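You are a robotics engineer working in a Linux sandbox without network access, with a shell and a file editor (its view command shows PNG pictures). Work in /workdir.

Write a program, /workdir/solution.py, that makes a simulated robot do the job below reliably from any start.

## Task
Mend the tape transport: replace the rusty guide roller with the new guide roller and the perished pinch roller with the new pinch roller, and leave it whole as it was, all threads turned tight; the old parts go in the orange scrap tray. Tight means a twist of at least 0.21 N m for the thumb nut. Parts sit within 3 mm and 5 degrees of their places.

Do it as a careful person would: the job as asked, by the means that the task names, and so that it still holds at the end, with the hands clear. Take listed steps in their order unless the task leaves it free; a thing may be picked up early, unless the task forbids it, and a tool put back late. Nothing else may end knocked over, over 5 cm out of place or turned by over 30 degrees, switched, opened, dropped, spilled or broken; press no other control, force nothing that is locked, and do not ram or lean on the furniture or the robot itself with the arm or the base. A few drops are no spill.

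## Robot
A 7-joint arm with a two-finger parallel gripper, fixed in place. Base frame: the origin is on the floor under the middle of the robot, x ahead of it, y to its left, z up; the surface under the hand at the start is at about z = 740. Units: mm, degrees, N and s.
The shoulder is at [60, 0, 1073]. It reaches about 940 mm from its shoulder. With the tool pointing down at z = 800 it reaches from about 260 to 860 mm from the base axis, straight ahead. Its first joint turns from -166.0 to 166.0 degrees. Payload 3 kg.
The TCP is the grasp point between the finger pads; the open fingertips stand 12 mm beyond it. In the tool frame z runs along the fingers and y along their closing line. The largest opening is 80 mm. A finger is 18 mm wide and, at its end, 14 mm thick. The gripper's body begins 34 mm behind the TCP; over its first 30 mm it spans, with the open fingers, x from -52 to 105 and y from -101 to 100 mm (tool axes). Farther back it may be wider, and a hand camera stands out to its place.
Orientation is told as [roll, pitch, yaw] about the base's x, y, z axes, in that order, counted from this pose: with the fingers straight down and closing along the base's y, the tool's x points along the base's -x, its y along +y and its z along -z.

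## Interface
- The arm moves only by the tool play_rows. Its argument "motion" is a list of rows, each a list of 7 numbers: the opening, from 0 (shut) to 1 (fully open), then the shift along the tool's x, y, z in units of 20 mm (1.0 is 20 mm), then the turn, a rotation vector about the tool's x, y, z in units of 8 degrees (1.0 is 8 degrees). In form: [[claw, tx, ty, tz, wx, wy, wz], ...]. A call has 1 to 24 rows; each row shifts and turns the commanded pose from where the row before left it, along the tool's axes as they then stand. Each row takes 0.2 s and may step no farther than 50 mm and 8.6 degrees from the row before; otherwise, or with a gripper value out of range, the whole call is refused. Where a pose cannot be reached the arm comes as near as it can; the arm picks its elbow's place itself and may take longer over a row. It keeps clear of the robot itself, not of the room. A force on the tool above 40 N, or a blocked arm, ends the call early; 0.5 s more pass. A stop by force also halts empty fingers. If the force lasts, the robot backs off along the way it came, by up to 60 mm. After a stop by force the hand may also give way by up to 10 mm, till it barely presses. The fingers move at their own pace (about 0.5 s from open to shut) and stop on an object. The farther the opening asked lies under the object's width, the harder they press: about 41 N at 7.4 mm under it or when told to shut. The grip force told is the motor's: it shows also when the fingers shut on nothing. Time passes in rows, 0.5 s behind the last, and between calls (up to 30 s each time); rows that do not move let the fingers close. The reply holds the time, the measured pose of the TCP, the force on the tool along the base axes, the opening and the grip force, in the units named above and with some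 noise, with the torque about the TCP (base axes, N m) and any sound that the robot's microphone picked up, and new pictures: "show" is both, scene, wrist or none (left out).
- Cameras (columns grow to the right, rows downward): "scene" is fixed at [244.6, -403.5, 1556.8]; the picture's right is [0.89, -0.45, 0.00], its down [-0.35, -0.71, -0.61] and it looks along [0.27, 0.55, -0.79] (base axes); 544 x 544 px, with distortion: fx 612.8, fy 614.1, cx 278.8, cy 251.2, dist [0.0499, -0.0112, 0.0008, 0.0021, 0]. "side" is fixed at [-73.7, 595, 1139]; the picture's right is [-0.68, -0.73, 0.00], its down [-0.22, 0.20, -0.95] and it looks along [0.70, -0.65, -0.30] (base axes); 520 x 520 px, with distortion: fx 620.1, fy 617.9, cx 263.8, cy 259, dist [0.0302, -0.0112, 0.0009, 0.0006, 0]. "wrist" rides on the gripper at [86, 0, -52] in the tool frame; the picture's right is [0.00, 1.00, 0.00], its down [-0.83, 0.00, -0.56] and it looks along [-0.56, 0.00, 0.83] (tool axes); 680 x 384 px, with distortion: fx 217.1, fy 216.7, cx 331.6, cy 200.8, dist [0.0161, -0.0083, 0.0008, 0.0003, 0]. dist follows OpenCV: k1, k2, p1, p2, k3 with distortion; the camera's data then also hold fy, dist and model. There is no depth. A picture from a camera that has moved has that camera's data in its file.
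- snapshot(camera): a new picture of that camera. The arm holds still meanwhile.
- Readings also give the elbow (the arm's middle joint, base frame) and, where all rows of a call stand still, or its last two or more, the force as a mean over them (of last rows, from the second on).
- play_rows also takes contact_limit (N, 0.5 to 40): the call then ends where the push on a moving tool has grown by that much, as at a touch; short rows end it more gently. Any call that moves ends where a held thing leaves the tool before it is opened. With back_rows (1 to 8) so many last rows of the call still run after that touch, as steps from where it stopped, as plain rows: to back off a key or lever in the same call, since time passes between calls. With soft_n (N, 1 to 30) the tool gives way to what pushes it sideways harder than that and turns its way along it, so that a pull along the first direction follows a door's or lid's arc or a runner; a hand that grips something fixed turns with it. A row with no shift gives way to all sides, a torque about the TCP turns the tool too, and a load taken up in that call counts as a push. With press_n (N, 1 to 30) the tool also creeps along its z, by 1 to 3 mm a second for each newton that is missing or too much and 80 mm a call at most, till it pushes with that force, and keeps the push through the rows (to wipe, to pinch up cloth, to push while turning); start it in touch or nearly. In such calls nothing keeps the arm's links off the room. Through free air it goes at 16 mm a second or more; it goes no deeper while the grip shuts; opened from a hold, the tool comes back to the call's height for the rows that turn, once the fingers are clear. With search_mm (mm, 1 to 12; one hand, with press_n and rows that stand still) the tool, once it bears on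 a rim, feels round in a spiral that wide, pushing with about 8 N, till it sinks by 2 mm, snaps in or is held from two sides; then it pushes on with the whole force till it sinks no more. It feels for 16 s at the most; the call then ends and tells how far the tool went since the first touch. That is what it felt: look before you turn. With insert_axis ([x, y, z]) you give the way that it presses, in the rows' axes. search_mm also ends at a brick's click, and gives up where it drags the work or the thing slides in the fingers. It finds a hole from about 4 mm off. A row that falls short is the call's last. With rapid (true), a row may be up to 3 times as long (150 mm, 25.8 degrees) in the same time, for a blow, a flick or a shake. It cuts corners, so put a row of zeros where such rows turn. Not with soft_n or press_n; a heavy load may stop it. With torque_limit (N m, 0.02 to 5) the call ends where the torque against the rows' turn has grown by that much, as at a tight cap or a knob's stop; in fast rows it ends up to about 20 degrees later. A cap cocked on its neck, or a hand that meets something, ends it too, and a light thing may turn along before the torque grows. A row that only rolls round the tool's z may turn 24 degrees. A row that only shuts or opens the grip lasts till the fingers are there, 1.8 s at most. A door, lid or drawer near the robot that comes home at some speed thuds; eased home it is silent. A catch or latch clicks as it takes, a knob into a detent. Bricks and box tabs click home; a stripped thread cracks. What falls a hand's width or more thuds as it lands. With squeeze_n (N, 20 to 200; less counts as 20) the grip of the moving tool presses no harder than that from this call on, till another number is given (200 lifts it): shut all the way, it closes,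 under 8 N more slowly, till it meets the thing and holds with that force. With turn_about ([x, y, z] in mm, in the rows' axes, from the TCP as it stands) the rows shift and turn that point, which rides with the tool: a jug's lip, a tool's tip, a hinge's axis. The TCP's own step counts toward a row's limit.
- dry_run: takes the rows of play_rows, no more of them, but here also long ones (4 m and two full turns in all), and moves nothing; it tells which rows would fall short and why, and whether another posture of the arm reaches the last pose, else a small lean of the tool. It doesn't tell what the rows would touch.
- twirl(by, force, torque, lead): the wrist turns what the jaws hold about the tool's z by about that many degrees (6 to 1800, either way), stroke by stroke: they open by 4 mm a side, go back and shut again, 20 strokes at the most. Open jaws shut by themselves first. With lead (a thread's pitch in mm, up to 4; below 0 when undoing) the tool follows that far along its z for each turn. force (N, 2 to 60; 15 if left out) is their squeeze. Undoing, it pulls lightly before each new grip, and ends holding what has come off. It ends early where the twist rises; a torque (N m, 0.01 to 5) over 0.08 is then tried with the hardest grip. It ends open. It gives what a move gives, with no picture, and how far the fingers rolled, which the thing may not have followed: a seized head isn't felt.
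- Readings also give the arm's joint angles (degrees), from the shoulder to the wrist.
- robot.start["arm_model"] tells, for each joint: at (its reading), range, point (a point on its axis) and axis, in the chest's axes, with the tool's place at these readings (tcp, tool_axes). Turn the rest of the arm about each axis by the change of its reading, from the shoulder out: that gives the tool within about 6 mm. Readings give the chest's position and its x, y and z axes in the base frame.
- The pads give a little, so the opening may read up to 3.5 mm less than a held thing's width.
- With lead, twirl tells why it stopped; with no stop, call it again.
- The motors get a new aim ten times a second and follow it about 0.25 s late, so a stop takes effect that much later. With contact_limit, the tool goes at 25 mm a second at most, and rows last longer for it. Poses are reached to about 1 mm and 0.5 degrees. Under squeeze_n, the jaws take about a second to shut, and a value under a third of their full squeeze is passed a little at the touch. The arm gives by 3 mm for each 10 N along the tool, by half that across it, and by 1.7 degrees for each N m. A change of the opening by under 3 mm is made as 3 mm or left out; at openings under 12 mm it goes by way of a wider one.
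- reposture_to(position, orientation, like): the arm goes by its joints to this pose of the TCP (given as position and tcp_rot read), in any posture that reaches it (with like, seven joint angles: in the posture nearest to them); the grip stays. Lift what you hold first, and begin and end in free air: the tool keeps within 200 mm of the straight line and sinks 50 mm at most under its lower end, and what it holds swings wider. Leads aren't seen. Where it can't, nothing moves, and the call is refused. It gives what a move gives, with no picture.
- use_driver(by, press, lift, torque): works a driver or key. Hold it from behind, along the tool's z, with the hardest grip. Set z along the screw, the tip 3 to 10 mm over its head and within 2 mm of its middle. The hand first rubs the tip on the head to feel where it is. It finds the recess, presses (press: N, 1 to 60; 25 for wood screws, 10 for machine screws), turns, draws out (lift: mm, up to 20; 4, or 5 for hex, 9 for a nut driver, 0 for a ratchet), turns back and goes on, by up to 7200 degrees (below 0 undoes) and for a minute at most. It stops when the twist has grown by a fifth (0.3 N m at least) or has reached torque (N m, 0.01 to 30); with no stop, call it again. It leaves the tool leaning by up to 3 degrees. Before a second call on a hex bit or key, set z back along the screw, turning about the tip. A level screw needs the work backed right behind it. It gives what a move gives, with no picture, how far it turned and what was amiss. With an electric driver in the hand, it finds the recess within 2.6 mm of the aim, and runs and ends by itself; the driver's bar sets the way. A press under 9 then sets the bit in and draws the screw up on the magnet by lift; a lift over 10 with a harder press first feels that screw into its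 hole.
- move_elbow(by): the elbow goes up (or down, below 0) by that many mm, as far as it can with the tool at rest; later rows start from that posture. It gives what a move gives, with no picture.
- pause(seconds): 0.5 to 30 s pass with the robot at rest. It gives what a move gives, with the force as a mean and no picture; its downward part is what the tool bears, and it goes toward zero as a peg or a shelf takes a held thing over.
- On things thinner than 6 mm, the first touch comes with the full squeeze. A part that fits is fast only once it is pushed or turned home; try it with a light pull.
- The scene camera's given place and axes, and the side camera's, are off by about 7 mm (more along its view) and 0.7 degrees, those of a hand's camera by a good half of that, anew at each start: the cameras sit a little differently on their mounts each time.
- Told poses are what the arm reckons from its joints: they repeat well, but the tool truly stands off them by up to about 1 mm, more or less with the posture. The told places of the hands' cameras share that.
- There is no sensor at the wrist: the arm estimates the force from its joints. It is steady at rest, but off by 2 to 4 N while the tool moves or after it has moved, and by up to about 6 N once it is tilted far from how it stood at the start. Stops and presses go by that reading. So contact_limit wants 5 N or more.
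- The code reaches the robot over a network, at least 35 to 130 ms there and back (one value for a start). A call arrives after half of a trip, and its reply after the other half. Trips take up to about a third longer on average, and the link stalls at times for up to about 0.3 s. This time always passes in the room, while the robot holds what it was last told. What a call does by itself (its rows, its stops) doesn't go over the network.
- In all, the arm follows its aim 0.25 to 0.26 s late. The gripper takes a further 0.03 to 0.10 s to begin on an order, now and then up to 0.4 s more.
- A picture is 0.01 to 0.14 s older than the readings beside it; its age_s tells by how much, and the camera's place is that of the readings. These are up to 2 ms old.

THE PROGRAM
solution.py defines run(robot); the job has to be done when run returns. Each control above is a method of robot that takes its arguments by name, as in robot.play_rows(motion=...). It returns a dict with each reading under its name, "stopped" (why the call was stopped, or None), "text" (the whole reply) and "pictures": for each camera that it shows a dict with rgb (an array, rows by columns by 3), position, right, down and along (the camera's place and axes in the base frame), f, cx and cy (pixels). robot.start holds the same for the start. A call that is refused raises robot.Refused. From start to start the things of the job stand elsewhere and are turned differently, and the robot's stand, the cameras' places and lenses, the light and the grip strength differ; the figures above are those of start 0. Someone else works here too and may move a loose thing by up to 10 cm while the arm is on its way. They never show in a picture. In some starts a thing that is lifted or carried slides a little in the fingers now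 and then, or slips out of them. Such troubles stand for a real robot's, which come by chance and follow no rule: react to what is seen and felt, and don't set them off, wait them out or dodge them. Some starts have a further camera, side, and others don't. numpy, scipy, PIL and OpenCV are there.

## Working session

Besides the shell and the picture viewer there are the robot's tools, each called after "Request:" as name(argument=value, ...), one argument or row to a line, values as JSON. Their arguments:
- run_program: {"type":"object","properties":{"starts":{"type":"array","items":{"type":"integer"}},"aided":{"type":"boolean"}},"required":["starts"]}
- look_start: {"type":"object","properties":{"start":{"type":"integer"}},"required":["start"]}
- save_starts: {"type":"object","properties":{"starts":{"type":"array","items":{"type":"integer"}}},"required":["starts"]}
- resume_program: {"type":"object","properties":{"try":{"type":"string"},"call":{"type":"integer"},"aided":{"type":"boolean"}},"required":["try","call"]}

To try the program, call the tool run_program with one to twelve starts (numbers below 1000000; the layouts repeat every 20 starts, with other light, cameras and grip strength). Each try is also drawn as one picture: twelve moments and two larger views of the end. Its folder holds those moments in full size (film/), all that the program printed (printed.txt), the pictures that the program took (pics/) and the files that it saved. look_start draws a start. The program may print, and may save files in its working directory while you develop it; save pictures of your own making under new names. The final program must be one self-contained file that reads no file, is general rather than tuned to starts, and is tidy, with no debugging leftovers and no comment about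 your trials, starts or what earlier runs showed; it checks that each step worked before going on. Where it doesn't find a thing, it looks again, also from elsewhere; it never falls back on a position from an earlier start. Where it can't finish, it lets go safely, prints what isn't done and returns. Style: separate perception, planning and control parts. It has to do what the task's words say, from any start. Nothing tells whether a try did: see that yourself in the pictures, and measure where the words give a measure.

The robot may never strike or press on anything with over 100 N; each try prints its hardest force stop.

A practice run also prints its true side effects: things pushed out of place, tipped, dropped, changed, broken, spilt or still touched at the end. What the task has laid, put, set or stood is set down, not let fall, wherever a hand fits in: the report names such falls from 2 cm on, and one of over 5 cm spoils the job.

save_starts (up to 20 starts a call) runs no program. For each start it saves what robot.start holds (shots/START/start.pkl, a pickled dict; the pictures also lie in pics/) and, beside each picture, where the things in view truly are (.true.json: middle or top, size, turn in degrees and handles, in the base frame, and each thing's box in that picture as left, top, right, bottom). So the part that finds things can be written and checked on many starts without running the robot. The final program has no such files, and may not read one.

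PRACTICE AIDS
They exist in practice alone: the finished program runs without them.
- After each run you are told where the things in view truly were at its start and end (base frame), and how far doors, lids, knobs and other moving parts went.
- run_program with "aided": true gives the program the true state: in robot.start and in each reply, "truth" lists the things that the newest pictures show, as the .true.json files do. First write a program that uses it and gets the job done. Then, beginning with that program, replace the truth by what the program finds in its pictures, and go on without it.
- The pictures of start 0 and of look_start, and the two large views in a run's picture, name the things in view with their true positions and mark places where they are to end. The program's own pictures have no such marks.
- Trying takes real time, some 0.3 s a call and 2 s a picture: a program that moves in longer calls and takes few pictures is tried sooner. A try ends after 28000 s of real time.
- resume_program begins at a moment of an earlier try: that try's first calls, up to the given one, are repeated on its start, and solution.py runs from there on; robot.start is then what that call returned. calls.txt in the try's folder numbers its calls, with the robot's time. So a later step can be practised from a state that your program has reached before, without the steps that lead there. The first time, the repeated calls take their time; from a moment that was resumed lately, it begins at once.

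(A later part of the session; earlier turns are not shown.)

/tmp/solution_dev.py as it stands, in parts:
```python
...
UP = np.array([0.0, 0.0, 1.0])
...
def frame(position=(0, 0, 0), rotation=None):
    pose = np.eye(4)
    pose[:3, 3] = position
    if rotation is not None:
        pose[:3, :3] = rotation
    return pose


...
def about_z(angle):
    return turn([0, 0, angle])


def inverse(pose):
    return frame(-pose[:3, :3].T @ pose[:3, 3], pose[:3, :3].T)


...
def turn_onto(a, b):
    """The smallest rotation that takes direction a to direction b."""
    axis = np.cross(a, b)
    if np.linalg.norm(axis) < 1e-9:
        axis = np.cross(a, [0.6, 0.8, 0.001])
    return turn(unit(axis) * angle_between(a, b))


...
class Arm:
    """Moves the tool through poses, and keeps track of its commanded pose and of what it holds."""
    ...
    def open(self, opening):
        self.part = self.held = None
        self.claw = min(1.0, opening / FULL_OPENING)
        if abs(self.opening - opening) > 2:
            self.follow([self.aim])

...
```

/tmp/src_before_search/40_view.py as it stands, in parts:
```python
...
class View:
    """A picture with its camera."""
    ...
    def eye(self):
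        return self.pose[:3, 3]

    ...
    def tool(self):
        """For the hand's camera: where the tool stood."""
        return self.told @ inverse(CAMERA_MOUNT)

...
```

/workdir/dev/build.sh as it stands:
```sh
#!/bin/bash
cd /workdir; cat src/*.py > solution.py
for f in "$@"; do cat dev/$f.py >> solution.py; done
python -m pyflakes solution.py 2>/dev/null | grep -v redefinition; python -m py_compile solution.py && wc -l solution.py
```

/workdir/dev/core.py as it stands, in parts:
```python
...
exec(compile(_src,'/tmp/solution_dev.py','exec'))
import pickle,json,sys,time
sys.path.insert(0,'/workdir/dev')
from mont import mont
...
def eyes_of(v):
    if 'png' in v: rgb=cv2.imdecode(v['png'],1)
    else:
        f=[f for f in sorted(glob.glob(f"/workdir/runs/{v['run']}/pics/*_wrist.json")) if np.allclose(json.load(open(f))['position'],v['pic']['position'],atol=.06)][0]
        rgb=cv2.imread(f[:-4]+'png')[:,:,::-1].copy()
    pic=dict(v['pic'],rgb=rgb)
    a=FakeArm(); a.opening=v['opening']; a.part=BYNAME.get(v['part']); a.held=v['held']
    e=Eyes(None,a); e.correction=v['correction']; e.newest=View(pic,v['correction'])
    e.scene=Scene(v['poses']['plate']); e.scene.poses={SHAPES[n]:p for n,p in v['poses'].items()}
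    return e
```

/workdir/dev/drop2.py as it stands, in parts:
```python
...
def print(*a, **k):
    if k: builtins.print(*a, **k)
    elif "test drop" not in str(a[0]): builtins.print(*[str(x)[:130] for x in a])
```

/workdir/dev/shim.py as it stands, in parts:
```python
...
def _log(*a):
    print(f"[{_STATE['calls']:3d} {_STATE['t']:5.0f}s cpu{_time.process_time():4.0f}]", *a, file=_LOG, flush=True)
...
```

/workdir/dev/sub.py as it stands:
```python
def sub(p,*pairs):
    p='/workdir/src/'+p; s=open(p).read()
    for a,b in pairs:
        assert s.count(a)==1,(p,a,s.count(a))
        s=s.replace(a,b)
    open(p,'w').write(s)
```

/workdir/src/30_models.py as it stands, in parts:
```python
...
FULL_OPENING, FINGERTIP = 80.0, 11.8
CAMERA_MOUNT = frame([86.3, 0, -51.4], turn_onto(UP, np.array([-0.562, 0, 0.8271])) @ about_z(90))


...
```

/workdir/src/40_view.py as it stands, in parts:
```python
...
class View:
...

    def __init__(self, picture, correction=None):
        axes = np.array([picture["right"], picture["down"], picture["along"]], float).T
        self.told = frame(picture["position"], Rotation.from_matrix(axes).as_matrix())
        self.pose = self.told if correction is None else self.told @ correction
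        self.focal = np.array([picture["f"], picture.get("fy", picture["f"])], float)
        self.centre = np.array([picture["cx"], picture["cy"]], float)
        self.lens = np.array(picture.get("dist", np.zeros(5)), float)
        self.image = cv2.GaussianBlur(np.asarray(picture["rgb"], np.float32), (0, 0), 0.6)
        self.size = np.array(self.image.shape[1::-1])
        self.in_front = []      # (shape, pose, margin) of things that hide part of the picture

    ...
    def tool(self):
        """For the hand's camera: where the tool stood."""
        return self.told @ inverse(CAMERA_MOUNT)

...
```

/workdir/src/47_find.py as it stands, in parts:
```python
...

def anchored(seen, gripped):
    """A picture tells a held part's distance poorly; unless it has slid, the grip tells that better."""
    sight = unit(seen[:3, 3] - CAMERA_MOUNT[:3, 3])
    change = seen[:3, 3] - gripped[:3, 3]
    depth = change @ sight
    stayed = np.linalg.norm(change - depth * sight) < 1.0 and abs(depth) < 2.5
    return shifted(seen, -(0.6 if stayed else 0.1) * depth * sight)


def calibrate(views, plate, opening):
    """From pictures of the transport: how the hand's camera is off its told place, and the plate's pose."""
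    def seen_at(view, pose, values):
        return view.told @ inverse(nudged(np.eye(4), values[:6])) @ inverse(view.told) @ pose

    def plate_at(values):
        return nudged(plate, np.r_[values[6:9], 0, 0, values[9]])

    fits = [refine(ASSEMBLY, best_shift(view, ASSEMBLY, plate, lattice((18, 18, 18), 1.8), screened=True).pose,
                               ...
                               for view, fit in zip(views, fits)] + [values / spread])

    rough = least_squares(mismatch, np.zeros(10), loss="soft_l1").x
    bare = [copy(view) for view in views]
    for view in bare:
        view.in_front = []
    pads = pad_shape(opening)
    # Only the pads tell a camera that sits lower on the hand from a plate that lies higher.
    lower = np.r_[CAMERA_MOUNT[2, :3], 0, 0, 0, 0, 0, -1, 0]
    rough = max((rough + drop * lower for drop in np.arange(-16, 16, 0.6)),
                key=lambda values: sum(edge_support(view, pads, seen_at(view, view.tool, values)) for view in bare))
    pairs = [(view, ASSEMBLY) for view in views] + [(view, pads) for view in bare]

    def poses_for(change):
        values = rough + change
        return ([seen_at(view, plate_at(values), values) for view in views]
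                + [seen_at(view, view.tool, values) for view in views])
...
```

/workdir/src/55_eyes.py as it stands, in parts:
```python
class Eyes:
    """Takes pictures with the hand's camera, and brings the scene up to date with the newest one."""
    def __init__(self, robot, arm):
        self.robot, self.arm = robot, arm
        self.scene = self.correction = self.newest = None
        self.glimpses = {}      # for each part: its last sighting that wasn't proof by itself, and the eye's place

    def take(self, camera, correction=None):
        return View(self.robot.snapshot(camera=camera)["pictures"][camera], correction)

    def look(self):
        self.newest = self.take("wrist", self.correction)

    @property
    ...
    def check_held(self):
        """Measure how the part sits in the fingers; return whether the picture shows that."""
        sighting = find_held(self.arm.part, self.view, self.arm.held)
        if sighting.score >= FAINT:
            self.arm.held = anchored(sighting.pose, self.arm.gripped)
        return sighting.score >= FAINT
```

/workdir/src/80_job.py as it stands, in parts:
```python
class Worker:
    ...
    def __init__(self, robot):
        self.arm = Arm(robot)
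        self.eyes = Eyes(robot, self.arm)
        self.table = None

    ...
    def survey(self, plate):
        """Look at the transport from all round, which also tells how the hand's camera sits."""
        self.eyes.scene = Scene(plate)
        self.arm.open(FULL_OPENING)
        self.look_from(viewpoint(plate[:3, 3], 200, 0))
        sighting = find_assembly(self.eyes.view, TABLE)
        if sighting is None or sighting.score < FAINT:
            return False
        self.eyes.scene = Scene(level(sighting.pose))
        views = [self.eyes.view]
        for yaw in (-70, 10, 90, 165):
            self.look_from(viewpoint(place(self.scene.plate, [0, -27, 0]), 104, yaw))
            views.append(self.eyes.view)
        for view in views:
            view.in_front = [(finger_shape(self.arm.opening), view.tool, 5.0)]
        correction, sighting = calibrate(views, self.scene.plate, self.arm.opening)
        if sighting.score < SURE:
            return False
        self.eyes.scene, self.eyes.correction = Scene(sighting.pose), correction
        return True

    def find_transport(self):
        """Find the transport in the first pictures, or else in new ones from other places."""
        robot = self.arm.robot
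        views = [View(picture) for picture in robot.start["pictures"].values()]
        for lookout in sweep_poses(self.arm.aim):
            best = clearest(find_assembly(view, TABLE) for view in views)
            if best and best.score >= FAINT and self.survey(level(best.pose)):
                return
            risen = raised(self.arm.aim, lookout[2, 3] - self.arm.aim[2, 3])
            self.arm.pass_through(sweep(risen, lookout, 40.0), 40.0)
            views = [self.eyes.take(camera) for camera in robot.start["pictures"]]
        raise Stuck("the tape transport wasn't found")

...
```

```bash
cd /workdir && cat dev/shim.py dev/sub.py && grep -n "View(" src/* dev/shim.py dev/drop*.py | grep -v "^src/40" ; cat src/10_geometry.py | sed -n 1,127p
```

```text
# ---------------- dev shim ----------------
import pickle as _pk, time as _time, traceback as _tb
_LOG = open("log.txt", "w"); _VIEWS = []; _STATE = {"truth": {}, "calls": 0, "t": 0.0}
_NAMES = {"new guide roller": "guide roller", "new pinch roller": "pinch roller", "plate": "tape transport plate", "scrap tray": "orange scrap tray"}
np.set_printoptions(precision=1, suppress=True, linewidth=220)
def _log(*a):
    print(f"[{_STATE['calls']:3d} {_STATE['t']:5.0f}s cpu{_time.process_time():4.0f}]", *a, file=_LOG, flush=True)
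class _Spy:
    def __init__(self, robot):
        self._r, self.start, self.Refused = robot, robot.start, robot.Refused
    def __getattr__(self, name):
        def call(**kw):
            r = getattr(self._r, name)(**kw)
            _STATE["calls"] += 1; _STATE["t"] = r.get("time_s", _STATE["t"])
            if name == "snapshot":
                _STATE["truth"] = {t["name"]: t for t in r.get("truth", [])}
                _STATE["pic"] = r["pictures"][kw["camera"]]
            elif name == "dry_run":
                _log("   dry", r["text"][:100].replace("\n", " "))
            else:
                extra = {k: v for k, v in r.items() if k not in ("time_s", "position", "tcp_rot", "ft_force", "torque", "grip_width", "grip_force", "stopped", "text", "pictures", "joint angles", "elbow", "chest position", "chest axes", "truth", "joints allow a turn about the tool's z of", "stops so far", "mean force") and not k.startswith("stopped in")}
                for _w in ("crack", "thud", "sound", "heard"):
                    if _w in r["text"]: _log("   SOUND", r["text"][max(0, r["text"].index(_w) - 30):][:90].replace("\n", " ")); break
                _log("   ", name[:4], len(kw.get("motion", [])), *[k[:4] for k in kw if k not in ("motion", "squeeze_n")], np.array(r["position"]), np.array(r["tcp_rot"]), "F", np.array(r["ft_force"]), "Tz", r["torque"][2], "w", r["grip_width"], "J", np.rint(r["joint angles"]).astype(int), "STOP " + r["stopped"][:70] if r["stopped"] else "", str(extra)[:200] if extra else "")
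            return r
        return call
def _err(name, pose):
    t = _STATE["truth"].get(_NAMES.get(name, name))
    if not t: return ""
    d = pose[:3, 3] - np.array(t.get("centre", t.get("top")))
    return f"err {d} true tilt {t.get('tilt')} yaw {t['yaw']}"
def _wrap(cls, name, before=None, after=None):
    f = getattr(cls, name)
    def g(self, *a, **k):
        if before: before(self, *a)
        r = f(self, *a, **k)
        if after: after(self, r, *a)
        return r
    setattr(cls, name, g)
def _nm(a): return [x.name if hasattr(x, "name") else x.words for x in a if hasattr(x, "name") or hasattr(x, "words")]
for _n in ("survey", "take_stock", "look_for_support", "look_for", "inspect", "aim_at", "pick_up", "set_down", "fit", "line_up", "unscrew", "screw_down", "tighten", "carry_out", "stand_clear"):
    _wrap(Worker, _n, before=lambda self, *a, _n=_n: _log("==", _n, *_nm(a)))
_wrap(Worker, "recover", before=lambda self, m: _log("== RECOVER", m))
_wrap(Eyes, "believe", after=lambda self, r, shape, s, least: _log("  see", shape.name, "-" if s is None else f"{s.score:.2f} {s.pose[:3,3]} tilt {tilt_of(s.pose):.0f} yaw {bearing(s.pose[:3,0]):.1f} {_err(shape.name, s.pose)}", "" if r else "REJECTED"))
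def _looked(self, r):
    _VIEWS.append(dict(call=_STATE["calls"], png=cv2.imencode(".png", np.asarray(_STATE["pic"]["rgb"], np.uint8))[1], pic={k: v for k, v in _STATE["pic"].items() if k != "rgb"}, correction=self.correction, poses={s.name: p for s, p in self.scene.poses.items()}, part=self.arm.part and self.arm.part.name, held=self.arm.held, opening=self.arm.opening, truth=_STATE["truth"]))
    _log("  look", len(_VIEWS) - 1)
_wrap(Eyes, "look", after=_looked)
_wrap(Worker, "rise_over_seat", after=lambda self, r, part: _log("  rise", part.name, round(r, 1)))
_wrap(Worker, "tighten", after=lambda self, r, rise: _log("  tightened", r, round(rise, 1)))
_find_held = find_held
def find_held(part, view, expected):
    s = _find_held(part, view, expected)
    _log("  held", part.name, f"{s.score:.2f}", s.pose[:3, 3], f"skew {skew_of(part, s.pose):.1f}", "moved", difference(s.pose, expected), _err(part.name, view.tool @ s.pose))
    return s
_calibrate = calibrate
def calibrate(*a):
    c, s = _calibrate(*a); _log("  cal", f"{s.score:.2f}", difference(c, np.eye(4)), s.pose[:3, 3], _err("plate", s.pose)); return c, s
_run = run
def run(robot):
    try: _run(_Spy(robot))
    except Exception: _log(_tb.format_exc()); print(_tb.format_exc()[-900:])
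    finally:
        _pk.dump(_VIEWS, open("views.pkl", "wb")); print("calls", _STATE["calls"], "time", _STATE["t"], "cpu", round(_time.process_time()))
_wrap(Worker, "drag", before=lambda self, part: _log("== DRAG", part.name))
def sub(p,*pairs):
    p='/workdir/src/'+p; s=open(p).read()
    for a,b in pairs:
        assert s.count(a)==1,(p,a,s.count(a))
        s=s.replace(a,b)
    open(p,'w').write(s)
src/55_eyes.py:12:        return View(self.robot.snapshot(camera=camera)["pictures"][camera], correction)
src/80_job.py:84:        views = [View(picture) for picture in robot.start["pictures"].values()]
"""Mend the tape transport: swap both rollers, refit the bridge and tighten the thumb nut.

Lengths are in mm, angles in degrees, forces in N. Poses are 4 x 4 matrices.
The file has five parts: geometry, models of the things, perception, planning and control;
the job itself comes last.
"""
from collections import namedtuple
from contextlib import suppress
from copy import copy
from dataclasses import dataclass, replace
from functools import cached_property, lru_cache, partial

import cv2
import numpy as np
from scipy.optimize import least_squares
from scipy.spatial.transform import Rotation

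# ======================================================================================
# Geometry
# ======================================================================================

UP = np.array([0.0, 0.0, 1.0])
TOOL_DOWN = np.diag([-1.0, 1.0, -1.0])


def frame(position=(0, 0, 0), rotation=None):
    pose = np.eye(4)
    pose[:3, 3] = position
    if rotation is not None:
        pose[:3, :3] = rotation
    return pose


def turn(vector):
    """The rotation matrix of a rotation vector in degrees."""
    return cv2.Rodrigues(np.radians(np.asarray(vector, float)))[0]


def turn_vector(rotation):
    return Rotation.from_matrix(rotation).as_rotvec(degrees=True)


def about_z(angle):
    return turn([0, 0, angle])


def inverse(pose):
    return frame(-pose[:3, :3].T @ pose[:3, 3], pose[:3, :3].T)


def place(pose, points):
    return np.asarray(points, float) @ pose[:3, :3].T + pose[:3, 3]


def shifted(pose, step):
    return frame(pose[:3, 3] + step, pose[:3, :3])


def raised(pose, height):
    return shifted(pose, height * UP)


def unit(vectors):
    return vectors / np.maximum(np.linalg.norm(vectors, axis=-1, keepdims=True), 1e-9)


def wrap(angle):
    return (angle + 180.0) % 360.0 - 180.0


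def bearing(vector):
    return float(np.degrees(np.arctan2(vector[1], vector[0])))


def heading(angle):
    return about_z(angle)[:, 0]


def angle_between(a, b):
    return float(np.degrees(np.arccos(np.clip(unit(a) @ unit(b), -1, 1))))


def turn_onto(a, b):
    """The smallest rotation that takes direction a to direction b."""
    axis = np.cross(a, b)
    if np.linalg.norm(axis) < 1e-9:
        axis = np.cross(a, [0.6, 0.8, 0.001])
    return turn(unit(axis) * angle_between(a, b))


def tilt_of(pose):
    return angle_between(pose[:3, 2], UP)


def level(pose):
    """The pose turned upright."""
    return frame(pose[:3, 3], turn_onto(pose[:3, 2], UP) @ pose[:3, :3])


def flat_distance(a, b):
    return float(np.hypot(a[0] - b[0], a[1] - b[1]))


def tool_pose(position, yaw, pitch=0.0):
    """The tool pointing down; at yaw 0 the camera is on its -x side, and pitch raises it."""
    return frame(position, about_z(yaw) @ turn([0, pitch, 0]) @ TOOL_DOWN)


def yaw_of(tool):
    return bearing(tool[:3, 1]) - 90.0


def nudged(pose, change):
    """The pose after a shift and a turn about its own origin, both in the outer axes."""
    return frame(pose[:3, 3] + change[:3], turn(change[3:]) @ pose[:3, :3])


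def difference(pose, origin):
    """The nudge that takes origin to pose."""
    return np.r_[pose[:3, 3] - origin[:3, 3], turn_vector(pose[:3, :3] @ origin[:3, :3].T)]


def straight(start, goal, step, turn_step=8.0):
    """Evenly spaced poses that lead from start, left out, to goal."""
    change = difference(goal, start)
    count = int(np.ceil(max(np.linalg.norm(change[:3]) / step, np.linalg.norm(change[3:]) / turn_step, 1)))
    return [nudged(start, change * (k + 1) / count) for k in range(count)]
```

```bash
cd /workdir && cat > /tmp/x.py <<'E'
from sub import sub
sub('30_models.py',('''CAMERA_MOUNT = frame([86.3, 0, -51.4], turn_onto(UP, np.array([-0.562, 0, 0.8271])) @ about_z(90))
''',''))
sub('40_view.py',('def __init__(self, picture, correction=None):','def __init__(self, picture, mount=None, correction=None):'),
('''        self.pose = self.told if correction is None else self.told @ correction
''','''        self.pose = self.told if correction is None else self.told @ correction
        self.mount = mount      # for the hand's camera: its told pose in the tool's frame
'''),
('inverse(CAMERA_MOUNT)','inverse(self.mount)'))
sub('47_find.py',('def anchored(seen, gripped):','def anchored(seen, gripped, eye):'),
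('CAMERA_MOUNT[:3, 3])','eye)'),
('np.r_[CAMERA_MOUNT[2, :3],','np.r_[views[0].mount[2, :3],'),
('''def calibrate(views, plate, opening):''','''def mount_from(tools, views):
    """The hand camera's told pose in the tool's frame, free of the steady offset that the tool's readings have."""
    mounts = np.array([inverse(tool) @ view.told for tool, view in zip(tools, views)])
    terms = np.vstack([np.column_stack([np.eye(3), tool[:2, :3].T]) for tool in tools])
    position = np.linalg.lstsq(terms, mounts[:, :3, 3].ravel(), rcond=None)[0][:3]
    return frame(position, Rotation.from_matrix(mounts[:, :3, :3]).mean().as_matrix())


def calibrate(views, plate, opening):'''))
sub('55_eyes.py',('''        self.scene = self.correction = self.newest = None
''','''        self.scene = self.correction = self.newest = None
        self.mount = inverse(arm.pose) @ View(robot.start["pictures"]["wrist"]).told
'''),
('''    def take(self, camera, correction=None):
        return View(self.robot.snapshot(camera=camera)["pictures"][camera], correction)

    def look(self):
        self.newest = self.take("wrist", self.correction)
''','''    def take(self, camera):
        return self.robot.snapshot(camera=camera)["pictures"][camera]

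    def look(self):
        self.newest = View(self.take("wrist"), self.mount, self.correction)
'''),
('anchored(sighting.pose, self.arm.gripped)','anchored(sighting.pose, self.arm.gripped, self.mount[:3, 3])'))
sub('80_job.py',('''        views = [self.eyes.view]
        for yaw''','''        views, tools = [self.eyes.view], [self.arm.pose]
        for yaw'''),
('''            views.append(self.eyes.view)
        for view in views:
''','''            views.append(self.eyes.view)
            tools.append(self.arm.pose)
        self.eyes.mount = mount_from(tools, views)
        for view in views:
            view.mount = self.eyes.mount
'''),
('views = [self.eyes.take(camera) for camera','views = [View(self.eyes.take(camera)) for camera'))
E
cd dev; PYTHONPATH=.:$PYTHONPATH python /tmp/x.py; cd ..
python - <<'E'
s=open('/workdir/dev/shim.py').read()
s=s.replace('correction=self.correction, poses','correction=self.correction, mount=self.mount, poses')
s=s.replace('_log("  cal", f"{s.score:.2f}",','_log("  cal", f"{s.score:.2f}", "mount", np.round(a[0][0].mount[:3,3],2).tolist(),')
open('/workdir/dev/shim.py','w').write(s)
s=open('/workdir/dev/core.py').read()
s=s.replace("e=Eyes(None,a); e.correction=v['correction']; e.newest=View(pic,v['correction'])","e=Eyes.__new__(Eyes); e.arm=a; e.glimpses={}; e.mount=v.get('mount',CAMERA_MOUNT); e.correction=v['correction']; e.newest=View(pic,e.mount,v['correction'])")
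s=s.replace("import pickle,json,sys,time","import pickle,json,sys,time\nCAMERA_MOUNT = frame([86.3, 0, -51.4], turn_onto(UP, np.array([-0.562, 0, 0.8271])) @ about_z(90))")
open('/workdir/dev/core.py','w').write(s)
E
dev/build.sh shim; cat dev/lg.sh dev/summ.sh
```

```text
2212 solution.py
#!/bin/bash
# lg.sh run from to [grep -v pattern]
awk -v a=$2 -v b=$3 '{c=substr($0,2,3)+0; if(c>=a&&c<=b) print}' /workdir/runs/$1/log.txt | grep -v "${4:-  look}" | sed -E "s/^\[(...) *[0-9]*s cpu....\] */\1 /; s/\{'mean force[^}]*\}//; s/ +/ /g; s/\[ /[/g; s/ \]/]/g; s/true tilt/tt/" | cut -c1-210
#!/bin/bash
# summ.sh RUNPREFIX : rejected sightings, low scores, rises, tighten results
for d in /workdir/runs/$1_start*; do f=$d/log.txt
echo "$(basename $d): cal $(grep -h ' cal ' $f | awk '{for(i=1;i<=NF;i++) if($i=="cal") printf "%s ", $(i+1)}') rej $(grep -c REJECTED $f) rise $(grep -h ' rise' $f | sed -E 's/.*rise//; s/[a-z ]//g' | uniq | tr '\n' ' ') tight $(grep -h tightened $f | sed -E 's/.*tightened//' | tr '\n' ',') $(grep -h SOUND $f | sed 's/.*SOUND//' | head -2)"
done
```

Request:
run_program(
  starts=[1001,1008],
  aided=true,
)

```text
start 1001: the program ran to its end; ended at 552 s after 325 calls; force stops 0; side effects: none; picture: runs/040_start1001/film.png
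truly, at the start (base frame, mm): guide roller middle [212.0, 524.0, 761.0], turned 84.0 degrees; pinch roller middle [304.0, 470.0, 761.0], turned -84.0 degrees; roller bridge middle [425.0, 354.0, 803.0], turned -45.0 degrees; thumb nut middle [425.0, 354.0, 814.0], turned -45.0 degrees; rusty guide roller middle [392.0, 387.0, 786.0], turned -45.0 degrees; perished pinch roller middle [457.0, 322.0, 786.0], turned -45.0 degrees; orange scrap tray top [625.0, 208.0, 744.0], turned -63.0 degrees; roller board middle [288.0, 519.0, 750.0], turned -43.0 degrees
truly, at the end (base frame, mm): guide roller middle [391.0, 386.0, 786.0], turned 84.0 degrees; pinch roller middle [456.0, 321.0, 786.0], turned -34.0 degrees; roller bridge middle [424.0, 353.0, 803.0], turned -45.0 degrees; thumb nut middle [424.0, 353.0, 814.0], turned 90.0 degrees; rusty guide roller middle [642.0, 176.0, 756.0], turned -75.0 degrees; perished pinch roller middle [620.0, 218.0, 756.0], turned -50.0 degrees; orange scrap tray top [626.0, 208.0, 744.0], turned -63.0 degrees; scrap tray middle [626.0, 208.0, 755.0], turned -63.0 degrees; tape transport plate middle [448.0, 377.0, 777.0], turned -45.0 degrees; red patch lead middle [858.0, 173.0, 743.0]; red patch plug middle [925.0, 268.0, 747.0], turned -45.0 degrees; blue patch lead middle [908.0, 123.0, 743.0]; tape transport leaflet middle [647.0, 576.0, 873.0], turned -45.0 degrees; red patch plug middle [954.0, 240.0, 747.0], turned -45.0 degrees; blue patch plug middle [975.0, 219.0, 747.0], turned -45.0 degrees; blue patch plug middle [1003.0, 191.0, 747.0], turned -45.0 degrees
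The tape transport is mended.
calls 325 time 551.7 cpu 86

start 1008: the program ran to its end; ended at 540 s after 322 calls; force stops 0; side effects: none; picture: runs/040_start1008/film.png
truly, at the start (base frame, mm): guide roller middle [237.0, 741.0, 761.0], turned -45.0 degrees; pinch roller middle [252.0, 675.0, 761.0], turned -179.0 degrees; roller bridge middle [390.0, 531.0, 803.0], turned -45.0 degrees; thumb nut middle [390.0, 531.0, 814.0], turned -45.0 degrees; rusty guide roller middle [357.0, 564.0, 786.0], turned -45.0 degrees; perished pinch roller middle [422.0, 499.0, 786.0], turned -45.0 degrees; orange scrap tray top [617.0, 365.0, 744.0], turned -42.0 degrees
truly, at the end (base frame, mm): guide roller middle [357.0, 562.0, 786.0], turned -54.0 degrees; pinch roller middle [422.0, 497.0, 786.0], turned 142.0 degrees; roller bridge middle [389.0, 529.0, 803.0], turned -45.0 degrees; thumb nut middle [389.0, 529.0, 814.0], turned 144.0 degrees; rusty guide roller middle [590.0, 390.0, 756.0], turned -50.0 degrees; perished pinch roller middle [625.0, 357.0, 756.0], turned -45.0 degrees; orange scrap tray top [617.0, 366.0, 744.0], turned -42.0 degrees; scrap tray middle [617.0, 366.0, 755.0], turned -42.0 degrees; red patch lead middle [823.0, 349.0, 743.0]; blue patch lead middle [872.0, 300.0, 743.0]; red patch plug middle [890.0, 445.0, 747.0], turned -45.0 degrees; tape transport plate middle [413.0, 554.0, 777.0], turned -44.0 degrees; red patch plug middle [919.0, 416.0, 747.0], turned -45.0 degrees; blue patch plug middle [940.0, 395.0, 747.0], turned -45.0 degrees; blue patch plug middle [968.0, 367.0, 747.0], turned -45.0 degrees; tape transport leaflet middle [611.0, 753.0, 873.0], turned -45.0 degrees
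The tape transport is mended.
calls 322 time 540.5 cpu 86
```

```bash
cd /workdir && dev/summ.sh 040; grep " cal " runs/040_start*/log.txt; cat runs/037_start1008/printed.txt; python - <<'E'
import re,glob,json,numpy as np
for run in ('037_start1008',):
    L=[l.split() for l in open(f'/workdir/runs/{run}/calls.txt')]
    print(''.join({'play_rows':'p','snapshot':'S','dry_run':'d','reposture_to':'R'}.get(l[3],'?') for l in L))
    fs=sorted(glob.glob(f'/workdir/runs/{run}/pics/*_wrist.json'))
    snaps=[l for l in L if l[3]=='snapshot']
    for f,l in zip(fs[1:],snaps):
        d=json.load(open(f)); a=np.array(d['along']); 
        x=np.array([d['right'],d['down'],d['along']]).T
        tcp=np.array(d['position'])+x@np.array([0,0.83*86.3-0.56*51.4,0.56*86.3+0.83*51.4])
        print(l[0],l[1],f.split('/')[-1][:3],np.round(tcp).astype(int).tolist(),round(np.degrees(np.arctan2(a[1],a[0]))),round(a[2],2),end=' | ')
E
ls runs/037_start1008/film
```

```text
040_start1001: cal 0.73  rej 0 rise 40.3 1.0 40.3 32.5 0.4 22.1 -0.4 14.4 5.6  tight  True -0.7, 
040_start1008: cal 0.66  rej 0 rise 39.4 0.3 39.8 32.8 -0.5 21.3 -0.9 14.4 5.2  tight  True -0.8, 
runs/040_start1001/log.txt:[ 10    30s cpu  15]   cal 0.73 mount [81.78, -0.04, -44.9] [ -2.3   3.7 -19.   -0.2  -0.3   0.1] [448.4 378.6 762.5] err [ -0.6   0.6 -14.5] true tilt 0 yaw -45.0
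runs/040_start1008/log.txt:[ 12    36s cpu  19]   cal 0.66 mount [86.37, 0.0, -51.2] [-0.2  1.2 -2.6 -0.5  0.3  0.3] [413.3 555.  762.2] err [ -0.7   0.  -14.8] true tilt 0 yaw -45.0
The tape transport is mended.
pppSpSpSpSpSpSpSpSppSpppppppppppppppppppppppppppppppppppppppppppppppppppppppppSpSppppppppSpSppppppppSpSpppppppSpSpppppppSppSpSpSpSpppppppSpppSdpSdpppppppSpSpSpSpppppSpSpppppppSpppSpppppppSppppSpSpppppppSpSpSpSppppppSpSpppppppSpSpSpSpppppSpSpppppppSpSpSpppppppppppppppppppppppppppppppppppppppppppppppppppppppppppppppppppppppSpppppppppppppppppppppppppppppppppppppppppppppppppppppppSppSpSpSpSppppppppppppppppppppppppppppppppppppppppppppppppppppppppppppppppppppppSppSppSpp
4 17.8 005 [400, 545, 962] 53 -0.83 | 6 27.9 008 [394, 533, 863] -17 -0.83 | 8 31.4 010 [393, 534, 863] 63 -0.83 | 10 34.8 013 [393, 534, 863] 144 -0.83 | 12 37.8 015 [394, 534, 864] -141 -0.83 | 14 43.0 018 [349, 491, 942] -175 -0.83 | 16 47.7 020 [413, 556, 963] 53 -0.83 | 18 52.6 023 [239, 674, 889] 71 -0.83 | 21 86.5 027 [389, 531, 883] 70 -0.83 | 79 181.7 097 [388, 531, 846] -146 -0.83 | 81 186.2 099 [383, 396, 791] -149 -0.83 | 90 197.2 109 [382, 395, 813] -150 -0.82 | 92 201.8 112 [388, 532, 872] 136 -0.83 | 101 212.6 122 [389, 531, 846] 136 -0.83 | 103 216.6 124 [276, 460, 790] 136 -0.83 | 111 227.2 133 [275, 460, 809] 136 -0.83 | 113 230.1 135 [356, 563, 855] 140 -0.83 | 121 241.2 144 [355, 564, 846] 140 -0.83 | 124 246.9 147 [594, 387, 799] 135 -0.83 | 126 249.4 150 [643, 342, 803] 136 -0.83 | 128 251.9 152 [593, 386, 800] 136 -0.83 | 130 254.4 154 [638, 346, 799] 136 -0.83 | 138 264.7 163 [638, 346, 821] 136 -0.83 | 142 273.1 167 [225, 706, 825] 180 -0.83 | 145 275.3 170 [235, 742, 830] -170 -0.83 | 154 285.7 180 [236, 742, 800] -170 -0.83 | 156 289.5 182 [355, 563, 848] 180 -0.83 | 158 291.1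 184 [355, 563, 835] 180 -0.83 | 160 292.4 186 [357, 562, 835] -180 -0.82 | 166 302.0 193 [356, 563, 851] -179 -0.83 | 168 304.5 195 [420, 497, 851] -179 -0.83 | 176 316.1 204 [421, 498, 841] -179 -0.83 | 180 324.8 208 [606, 374, 797] -180 -0.83 | 188 338.9 217 [607, 374, 822] -180 -0.83 | 193 347.5 223 [251, 674, 826] -141 -0.82 | 195 349.2 225 [251, 674, 825] -140 -0.82 | 203 359.2 233 [251, 674, 791] -140 -0.82 | 205 363.5 235 [421, 497, 844] -170 -0.83 | 207 365.1 237 [421, 498, 832] -169 -0.83 | 209 366.5 240 [421, 497, 831] -170 -0.83 | 216 378.4 247 [421, 497, 851] -170 -0.83 | 218 381.6 249 [274, 460, 814] 135 -0.83 | 226 391.6 258 [274, 460, 787] 136 -0.83 | 228 395.0 260 [388, 530, 846] 136 -0.83 | 230 396.6 262 [389, 531, 835] 134 -0.84 | 232 398.1 264 [388, 531, 834] 136 -0.83 | 238 406.5 270 [388, 531, 869] 136 -0.83 | 240 409.7 273 [382, 396, 817] 110 -0.83 | 248 420.0 281 [382, 397, 790] 110 -0.83 | 250 424.6 283 [388, 530, 850] -147 -0.83 | 252 426.1 285 [389, 530, 838] -147 -0.83 | 324 532.6 362 [390, 529, 884] 80 -0.83 | 380 626.5 421 [389, 528, 848] -145 -0.83 | 383 628.9 424 [389, 529, 851] -147 -0.83 | 385 630.4 426 [390, 528, 839] -146 -0.83 | 387 631.8 428 [391, 528, 839] -147 -0.82 | 389 633.2 430 [389, 528, 838] -147 -0.83 | 460 740.8 504 [389, 528, 880] 71 -0.83 | 463 746.4 507 [639, 346, 821] 45 -0.83 | 466 749.4 510 [608, 375, 821] 49 -0.83 | 00_0s.png
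01_43s.png
02_98s.png
03_130s.png
04_163s.png
05_202s.png
06_263s.png
07_330s.png
08_410s.png
09_506s.png
10_625s.png
11_757s.png
```

View /workdir/runs/037_start1008/film.png

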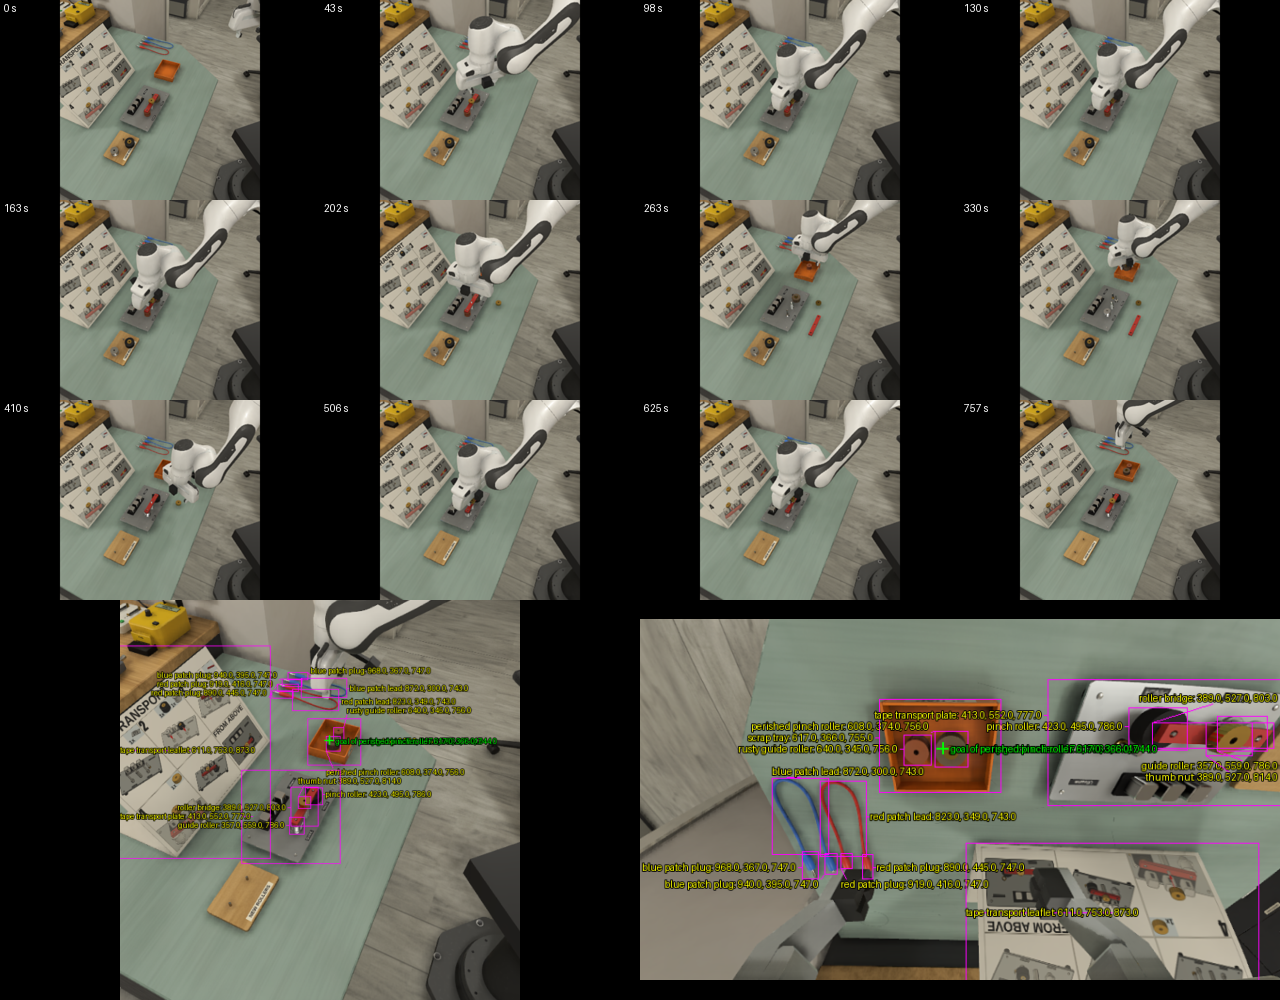

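```bash
cd /workdir && for f in runs/*/log.txt; do s=$(echo $f | sed -E 's/.*start([0-9]+).*/\1/'); grep -h " cal " $f | tail -1 | sed -E "s/.* cal /$s /; s/mount \[[^]]*\] //; s/\] \[.*/]/"; done | sort -n -u -k1,1 | head -80; cat src/50_scene.py
```

```text
0 0.22 [ 2.9  3.2  2.  -0.5  0.2  0.1]
1 0.79 [ 2.4  1.9 -4.3  0.   0.2 -0.3]
2 0.73 [ 3.  -3.1 -6.  -0.3  0.  -0.2]
3 0.78 [-2.   2.1 -1.2 -0.1  0.1  0.1]
4 0.75 [ 0.4  0.   2.8 -0.1  0.3  0.1]
5 0.71 [ 0.1  2.4 -1.  -0.1  0.1 -0.3]
6 0.73 [-1.  -0.5  9.5 -0.6 -0.1  0.1]
7 0.70 [ 3.3 -1.8  0.5  0.1  0.3 -0.1]
8 0.68 [-1.6 -0.4 -1.8 -0.1  0.1 -0.2]
9 0.75 [ 1.4  2.6 -7.6 -0.   0.6 -0.2]
10 0.77 [-5.1  3.6 -7.7 -0.3 -0.1  0.1]
11 0.72 [-1.2 -0.9 -2.8  0.3  0.   0.2]
12 0.73 [ 0.5 -1.1 -3.8  0.3  0.4  0.2]
13 0.77 [-3.5  3.1  1.9 -0.2  0.3  0.2]
14 0.74 [-1.  -2.6 -1.  -0.4  0.   0.1]
21 0.78 [ 3.   0.4 -5.7 -0.   0.8  0.3]
22 0.74 [ 3.4  5.3 -8.   0.2  0.1  0.3]
23 0.67 [ 2.   2.6  4.7 -0.2  0.2  0.4]
25 0.71 [ 1.6  5.5 -0.6 -0.5  0.2  0. ]
26 0.77 [ 0.3  0.2  2.  -0.4 -0.2 -0.1]
27 0.71 [-4.6  2.3 -0.9 -0.   0.   0.2]
28 0.73 [ 4.2  0.2 -2.6 -0.2  0.2  0.5]
29 0.78 [-1.1  2.6 -4.9 -0.   0.   0.2]
31 0.65 [-1.1  0.2  2.2 -0.   0.5  0. ]
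32 0.75 [ 1.6  0.6 -6.5 -0.2  0.4 -0.2]
34 0.67 [-5.7  2.6 -0.1  0.1  0.3 -0.3]
36 0.77 [ 1.3 -0.1 -3.9 -0.   0.3 -0.4]
43 0.76 [ 2.6 -3.2  0.9 -0.   0.  -0.3]
46 0.72 [-4.   0.3 -0.  -0.5  0.2 -0.2]
51 0.76 [ 4.7  2.4  5.3 -0.3  0.4  0.1]
57 0.69 [ 1.5  0.  -4.6  0.4  0.5  0.3]
116 0.73 [ 0.4 -1.  -7.2 -0.1  0.3  0.2]
117 0.73 [ 1.  -0.3  0.7  0.3  0.1 -0.3]
118 0.69 [-1.2  4.1  1.9 -0.3  0.1  0.1]
119 0.75 [-0.2 -1.  -8.8 -0.1 -0.  -0.2]
123 0.78 [-2.5  2.9 -3.7  0.2  0.3  0.2]
140 0.79 [ 0.3  2.5 -6.4 -0.2  0.4  0.2]
153 0.75 [ -1.2  -1.2 -10.3  -0.2  -0.2  -0.1]
1001 0.73 [ -2.3   3.7 -19.   -0.2  -0.3   0.1]
1008 0.66 [-0.2  1.2 -2.6 -0.5  0.3  0.3]


class Scene:
    """Where the things on the table are believed to be."""

    def __init__(self, plate):
        self.table = plate[2, 3] - PLATE_HEIGHT
        self.poses = {PLATE: plate, LEAFLET: plate}
        self.lost = {}          # for parts whose place is in doubt: where they were last known to be
        self.blocked = []       # tool poses that the hand couldn't get to in the present step
        self.tightened = False  # whether the nut was felt to be tight since it was put back
        for part in (OLD_GUIDE, OLD_PINCH, BRIDGE, NUT):
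            self.poses[part.shape] = self.seat(part)

    @property
    def plate(self):
        return self.poses[PLATE]

    def seat(self, part):
        return self.plate @ part.seat

    def move(self, shape, pose):
        """Note a thing's new pose; parts on the plate or in the tray go along with these."""
        if shape in (PLATE, TRAY) and shape in self.poses:
            step = pose @ inverse(self.poses[shape])
            for part in PARTS:
                if self.is_over(part, shape):
                    self.poses[part.shape] = step @ self.poses[part.shape]
        self.poses[shape] = pose

    def lose(self, part):
        self.lost.setdefault(part, self.poses.pop(part.shape)[:3, 3])

    def is_over(self, part, shape, margin=0.0):
        """Whether the part's middle lies within the thing's outline, widened by a margin."""
        if part.shape not in self.poses or shape not in self.poses:
            return False
        middle = place(inverse(self.poses[shape]), self.poses[part.shape][:3, 3])
        return bool((np.abs(middle[:2]) < shape.bounds[1][:2] + margin).all())

    def floors(self, point, reach):
        """The heights of the level faces within reach of a point."""
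        heights = {PLATE: PLATE_HEIGHT, BOARD: BOARD_HEIGHT, TRAY: TRAY_FLOOR}
        return [self.table] + [self.table + heights[shape] for shape in self.supports_near(point, reach)]

    def supports_near(self, point, reach):
        return [shape for shape in SUPPORTS if shape in self.poses
                and (np.abs(place(inverse(self.poses[shape]), point)[:2]) < shape.bounds[1][:2] + reach).all()]

    def off_seat(self, part):
        """How far a part is from its seat: sideways, upward and by turn."""
        pose = upright(part, inverse(self.seat(part)) @ self.poses[part.shape])
        spin = 0.0 if part.round else abs(wrap(2 * bearing(pose[:3, 0]))) / 2
        return float(np.hypot(*pose[:2, 3])), float(pose[2, 3]), max(tilt_of(pose), spin)

    def is_on_pin(self, part):
        sideways, upward, turned = self.off_seat(part)
        return sideways < 3.5 and turned < 10 and part.seat[2, 3] + upward - part.height / 2 < part.pin_top + 1

    def is_seated(self, part):
        sideways, upward, turned = self.off_seat(part)
        return sideways < 2.5 and abs(upward) < 2.2 and turned < 5

    def is_tight(self, part):
        return self.tightened and self.is_seated(part)

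    def is_scrapped(self, part):
        return self.is_over(part, TRAY, -12.0) and self.poses[part.shape][2, 3] < self.table + 36

    def leaves_room(self, part):
        """Whether a part lies in the tray, and so far to one side that another fits in."""
        if not self.is_scrapped(part):
            return False
        x, y = np.abs(place(inverse(self.poses[TRAY]), self.poses[part.shape][:3, 3])[:2])
        return x + 0.5 * y > 20

    def is_set_aside(self, part):
        return not self.is_over(part, PLATE, 12.0)
```

```bash
cd /workdir && python - <<'E'
import cv2,numpy as np
ims=[cv2.imread(f'runs/037_start1008/pics/{k}_wrist.png') for k in ('027','362','504')]
ims=[cv2.resize(i[90:250,230:430],None,fx=2.2,fy=2.2,interpolation=cv2.INTER_CUBIC) for i in ims]
cv2.imwrite('/tmp/a.png',np.hstack(ims))
E
sed -n 252,326p runs/037_start1008/calls.txt | awk '{printf "%s:%s ",$1,$2}'
```

```text
252:426.1 253:428.4 254:432.6 255:433.5 256:436.3 257:437.0 258:438.0 259:440.8 260:442.6 261:445.3 262:446.1 263:447.4 264:450.2 265:451.1 266:453.9 267:454.7 268:455.6 269:458.4 270:459.3 271:462.1 272:463.1 273:465.8 274:466.8 275:470.4 276:471.2 277:472.1 278:475.0 279:476.2 280:478.9 281:480.1 282:483.6 283:484.6 284:487.4 285:488.1 286:488.9 287:489.8 288:492.6 289:493.6 290:496.3 291:497.3 292:500.0 293:501.0 294:503.8 295:504.7 296:505.6 297:506.7 298:507.6 299:508.6 300:509.5 301:510.5 302:511.4 303:512.4 304:513.4 305:514.3 306:515.3 307:516.2 308:517.2 309:518.2 310:519.1 311:520.1 312:521.2 313:522.1 314:523.1 315:524.1 316:525.0 317:526.0 318:526.9 319:527.7 320:529.5 321:530.4 322:531.8 323:532.6 324:532.6 325:534.1 326:535.5 
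```

View /tmp/a.png

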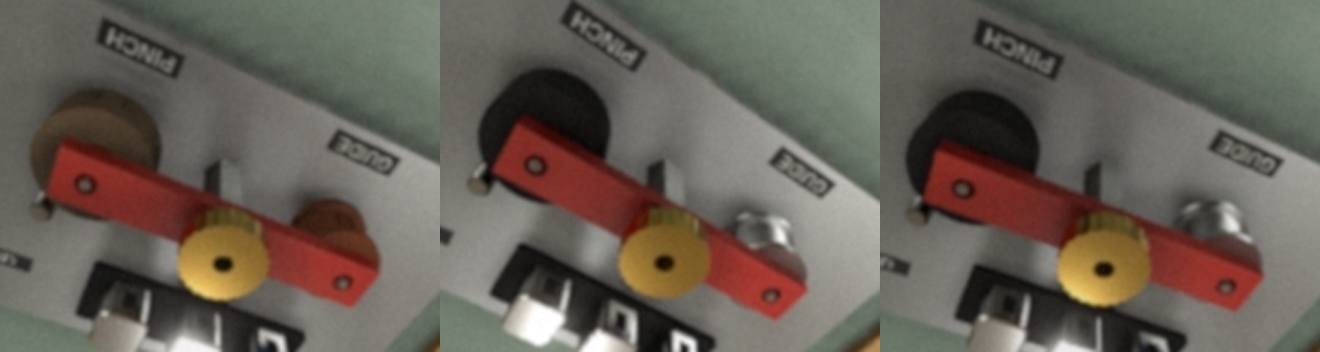

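```bash
cd /workdir && cat > dev/replay.py <<'E'

def run(robot):
    np.set_printoptions(precision=2,suppress=True,linewidth=200)
    arm=Arm(robot)
    def show(k):
        r=arm.reply; print(k,r['time_s'],r['position'],r['tcp_rot'],'F',r['ft_force'],'T',r['torque'],r['grip_width'],r['stopped'],r.get('stops so far'))
    show('start'); print(robot.start['text'][:900])
E
dev/build.sh replay
```

```text
2152 solution.py
```

Request:
resume_program(
  try="037_start1008",
  call=320,
  aided=true,
)

```text
start 1008: the program ran to its end; ended at 529 s after 0 calls; force stops 1, the hardest at 40 N; side effects: none; picture: runs/041_start1008/film.png
truly, at the start (base frame, mm): guide roller middle [237.0, 741.0, 761.0], turned -45.0 degrees; pinch roller middle [252.0, 675.0, 761.0], turned -179.0 degrees; roller bridge middle [390.0, 531.0, 803.0], turned -45.0 degrees; thumb nut middle [390.0, 531.0, 814.0], turned -45.0 degrees; rusty guide roller middle [357.0, 564.0, 786.0], turned -45.0 degrees; perished pinch roller middle [422.0, 499.0, 786.0], turned -45.0 degrees; orange scrap tray top [617.0, 365.0, 744.0], turned -42.0 degrees
truly, at the end (base frame, mm): guide roller middle [357.0, 560.0, 786.0], turned -54.0 degrees; pinch roller middle [423.0, 496.0, 786.0], turned 151.0 degrees; roller bridge middle [390.0, 529.0, 803.0], turned -44.0 degrees; thumb nut middle [390.0, 528.0, 814.0], turned 143.0 degrees; rusty guide roller middle [640.0, 345.0, 756.0], turned -50.0 degrees; perished pinch roller middle [608.0, 374.0, 756.0], turned -44.0 degrees; tape transport plate middle [413.0, 553.0, 777.0], turned -44.0 degrees; roller board middle [254.0, 710.0, 750.0], turned -45.0 degrees; scrap tray middle [617.0, 366.0, 755.0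], turned -42.0 degrees; tape transport leaflet middle [611.0, 753.0, 873.0], turned -45.0 degrees; modular synthesiser middle [302.0, 766.0, 501.0], turned -45.0 degrees
start 529.5 [389.9, 528.1, 851.9] [0.0, 0.2, 75.4] F [1.4, 0.8, -3.0] T [-0.17, 0.14, -0.01] 37.8 None 1, the hardest at 40 N
time_s: 529.5
position: [389.9, 528.1, 851.9]
tcp_rot: [0.0, 0.2, 75.4]
ft_force: [1.4, 0.8, -3.0]
torque: [-0.17, 0.14, -0.01]
grip_width: 37.8
grip_force: 0.1
joint angles: [34.0, 32.9, 25.1, 110.3, -20.5, 41.3, -4.1]
elbow: [235.1, 159.9, 1298.1]
joints allow a turn about the tool's z of: [170.0, -230.0]
chest position: [0.1, -0.0, 1072.9]
chest axes: [[1.0, 0.0, 0.0], [0.0, 1.0, 0.0], [0.0, 0.0, 1.0]]
stops so far: 1, the hardest at 40 N
```

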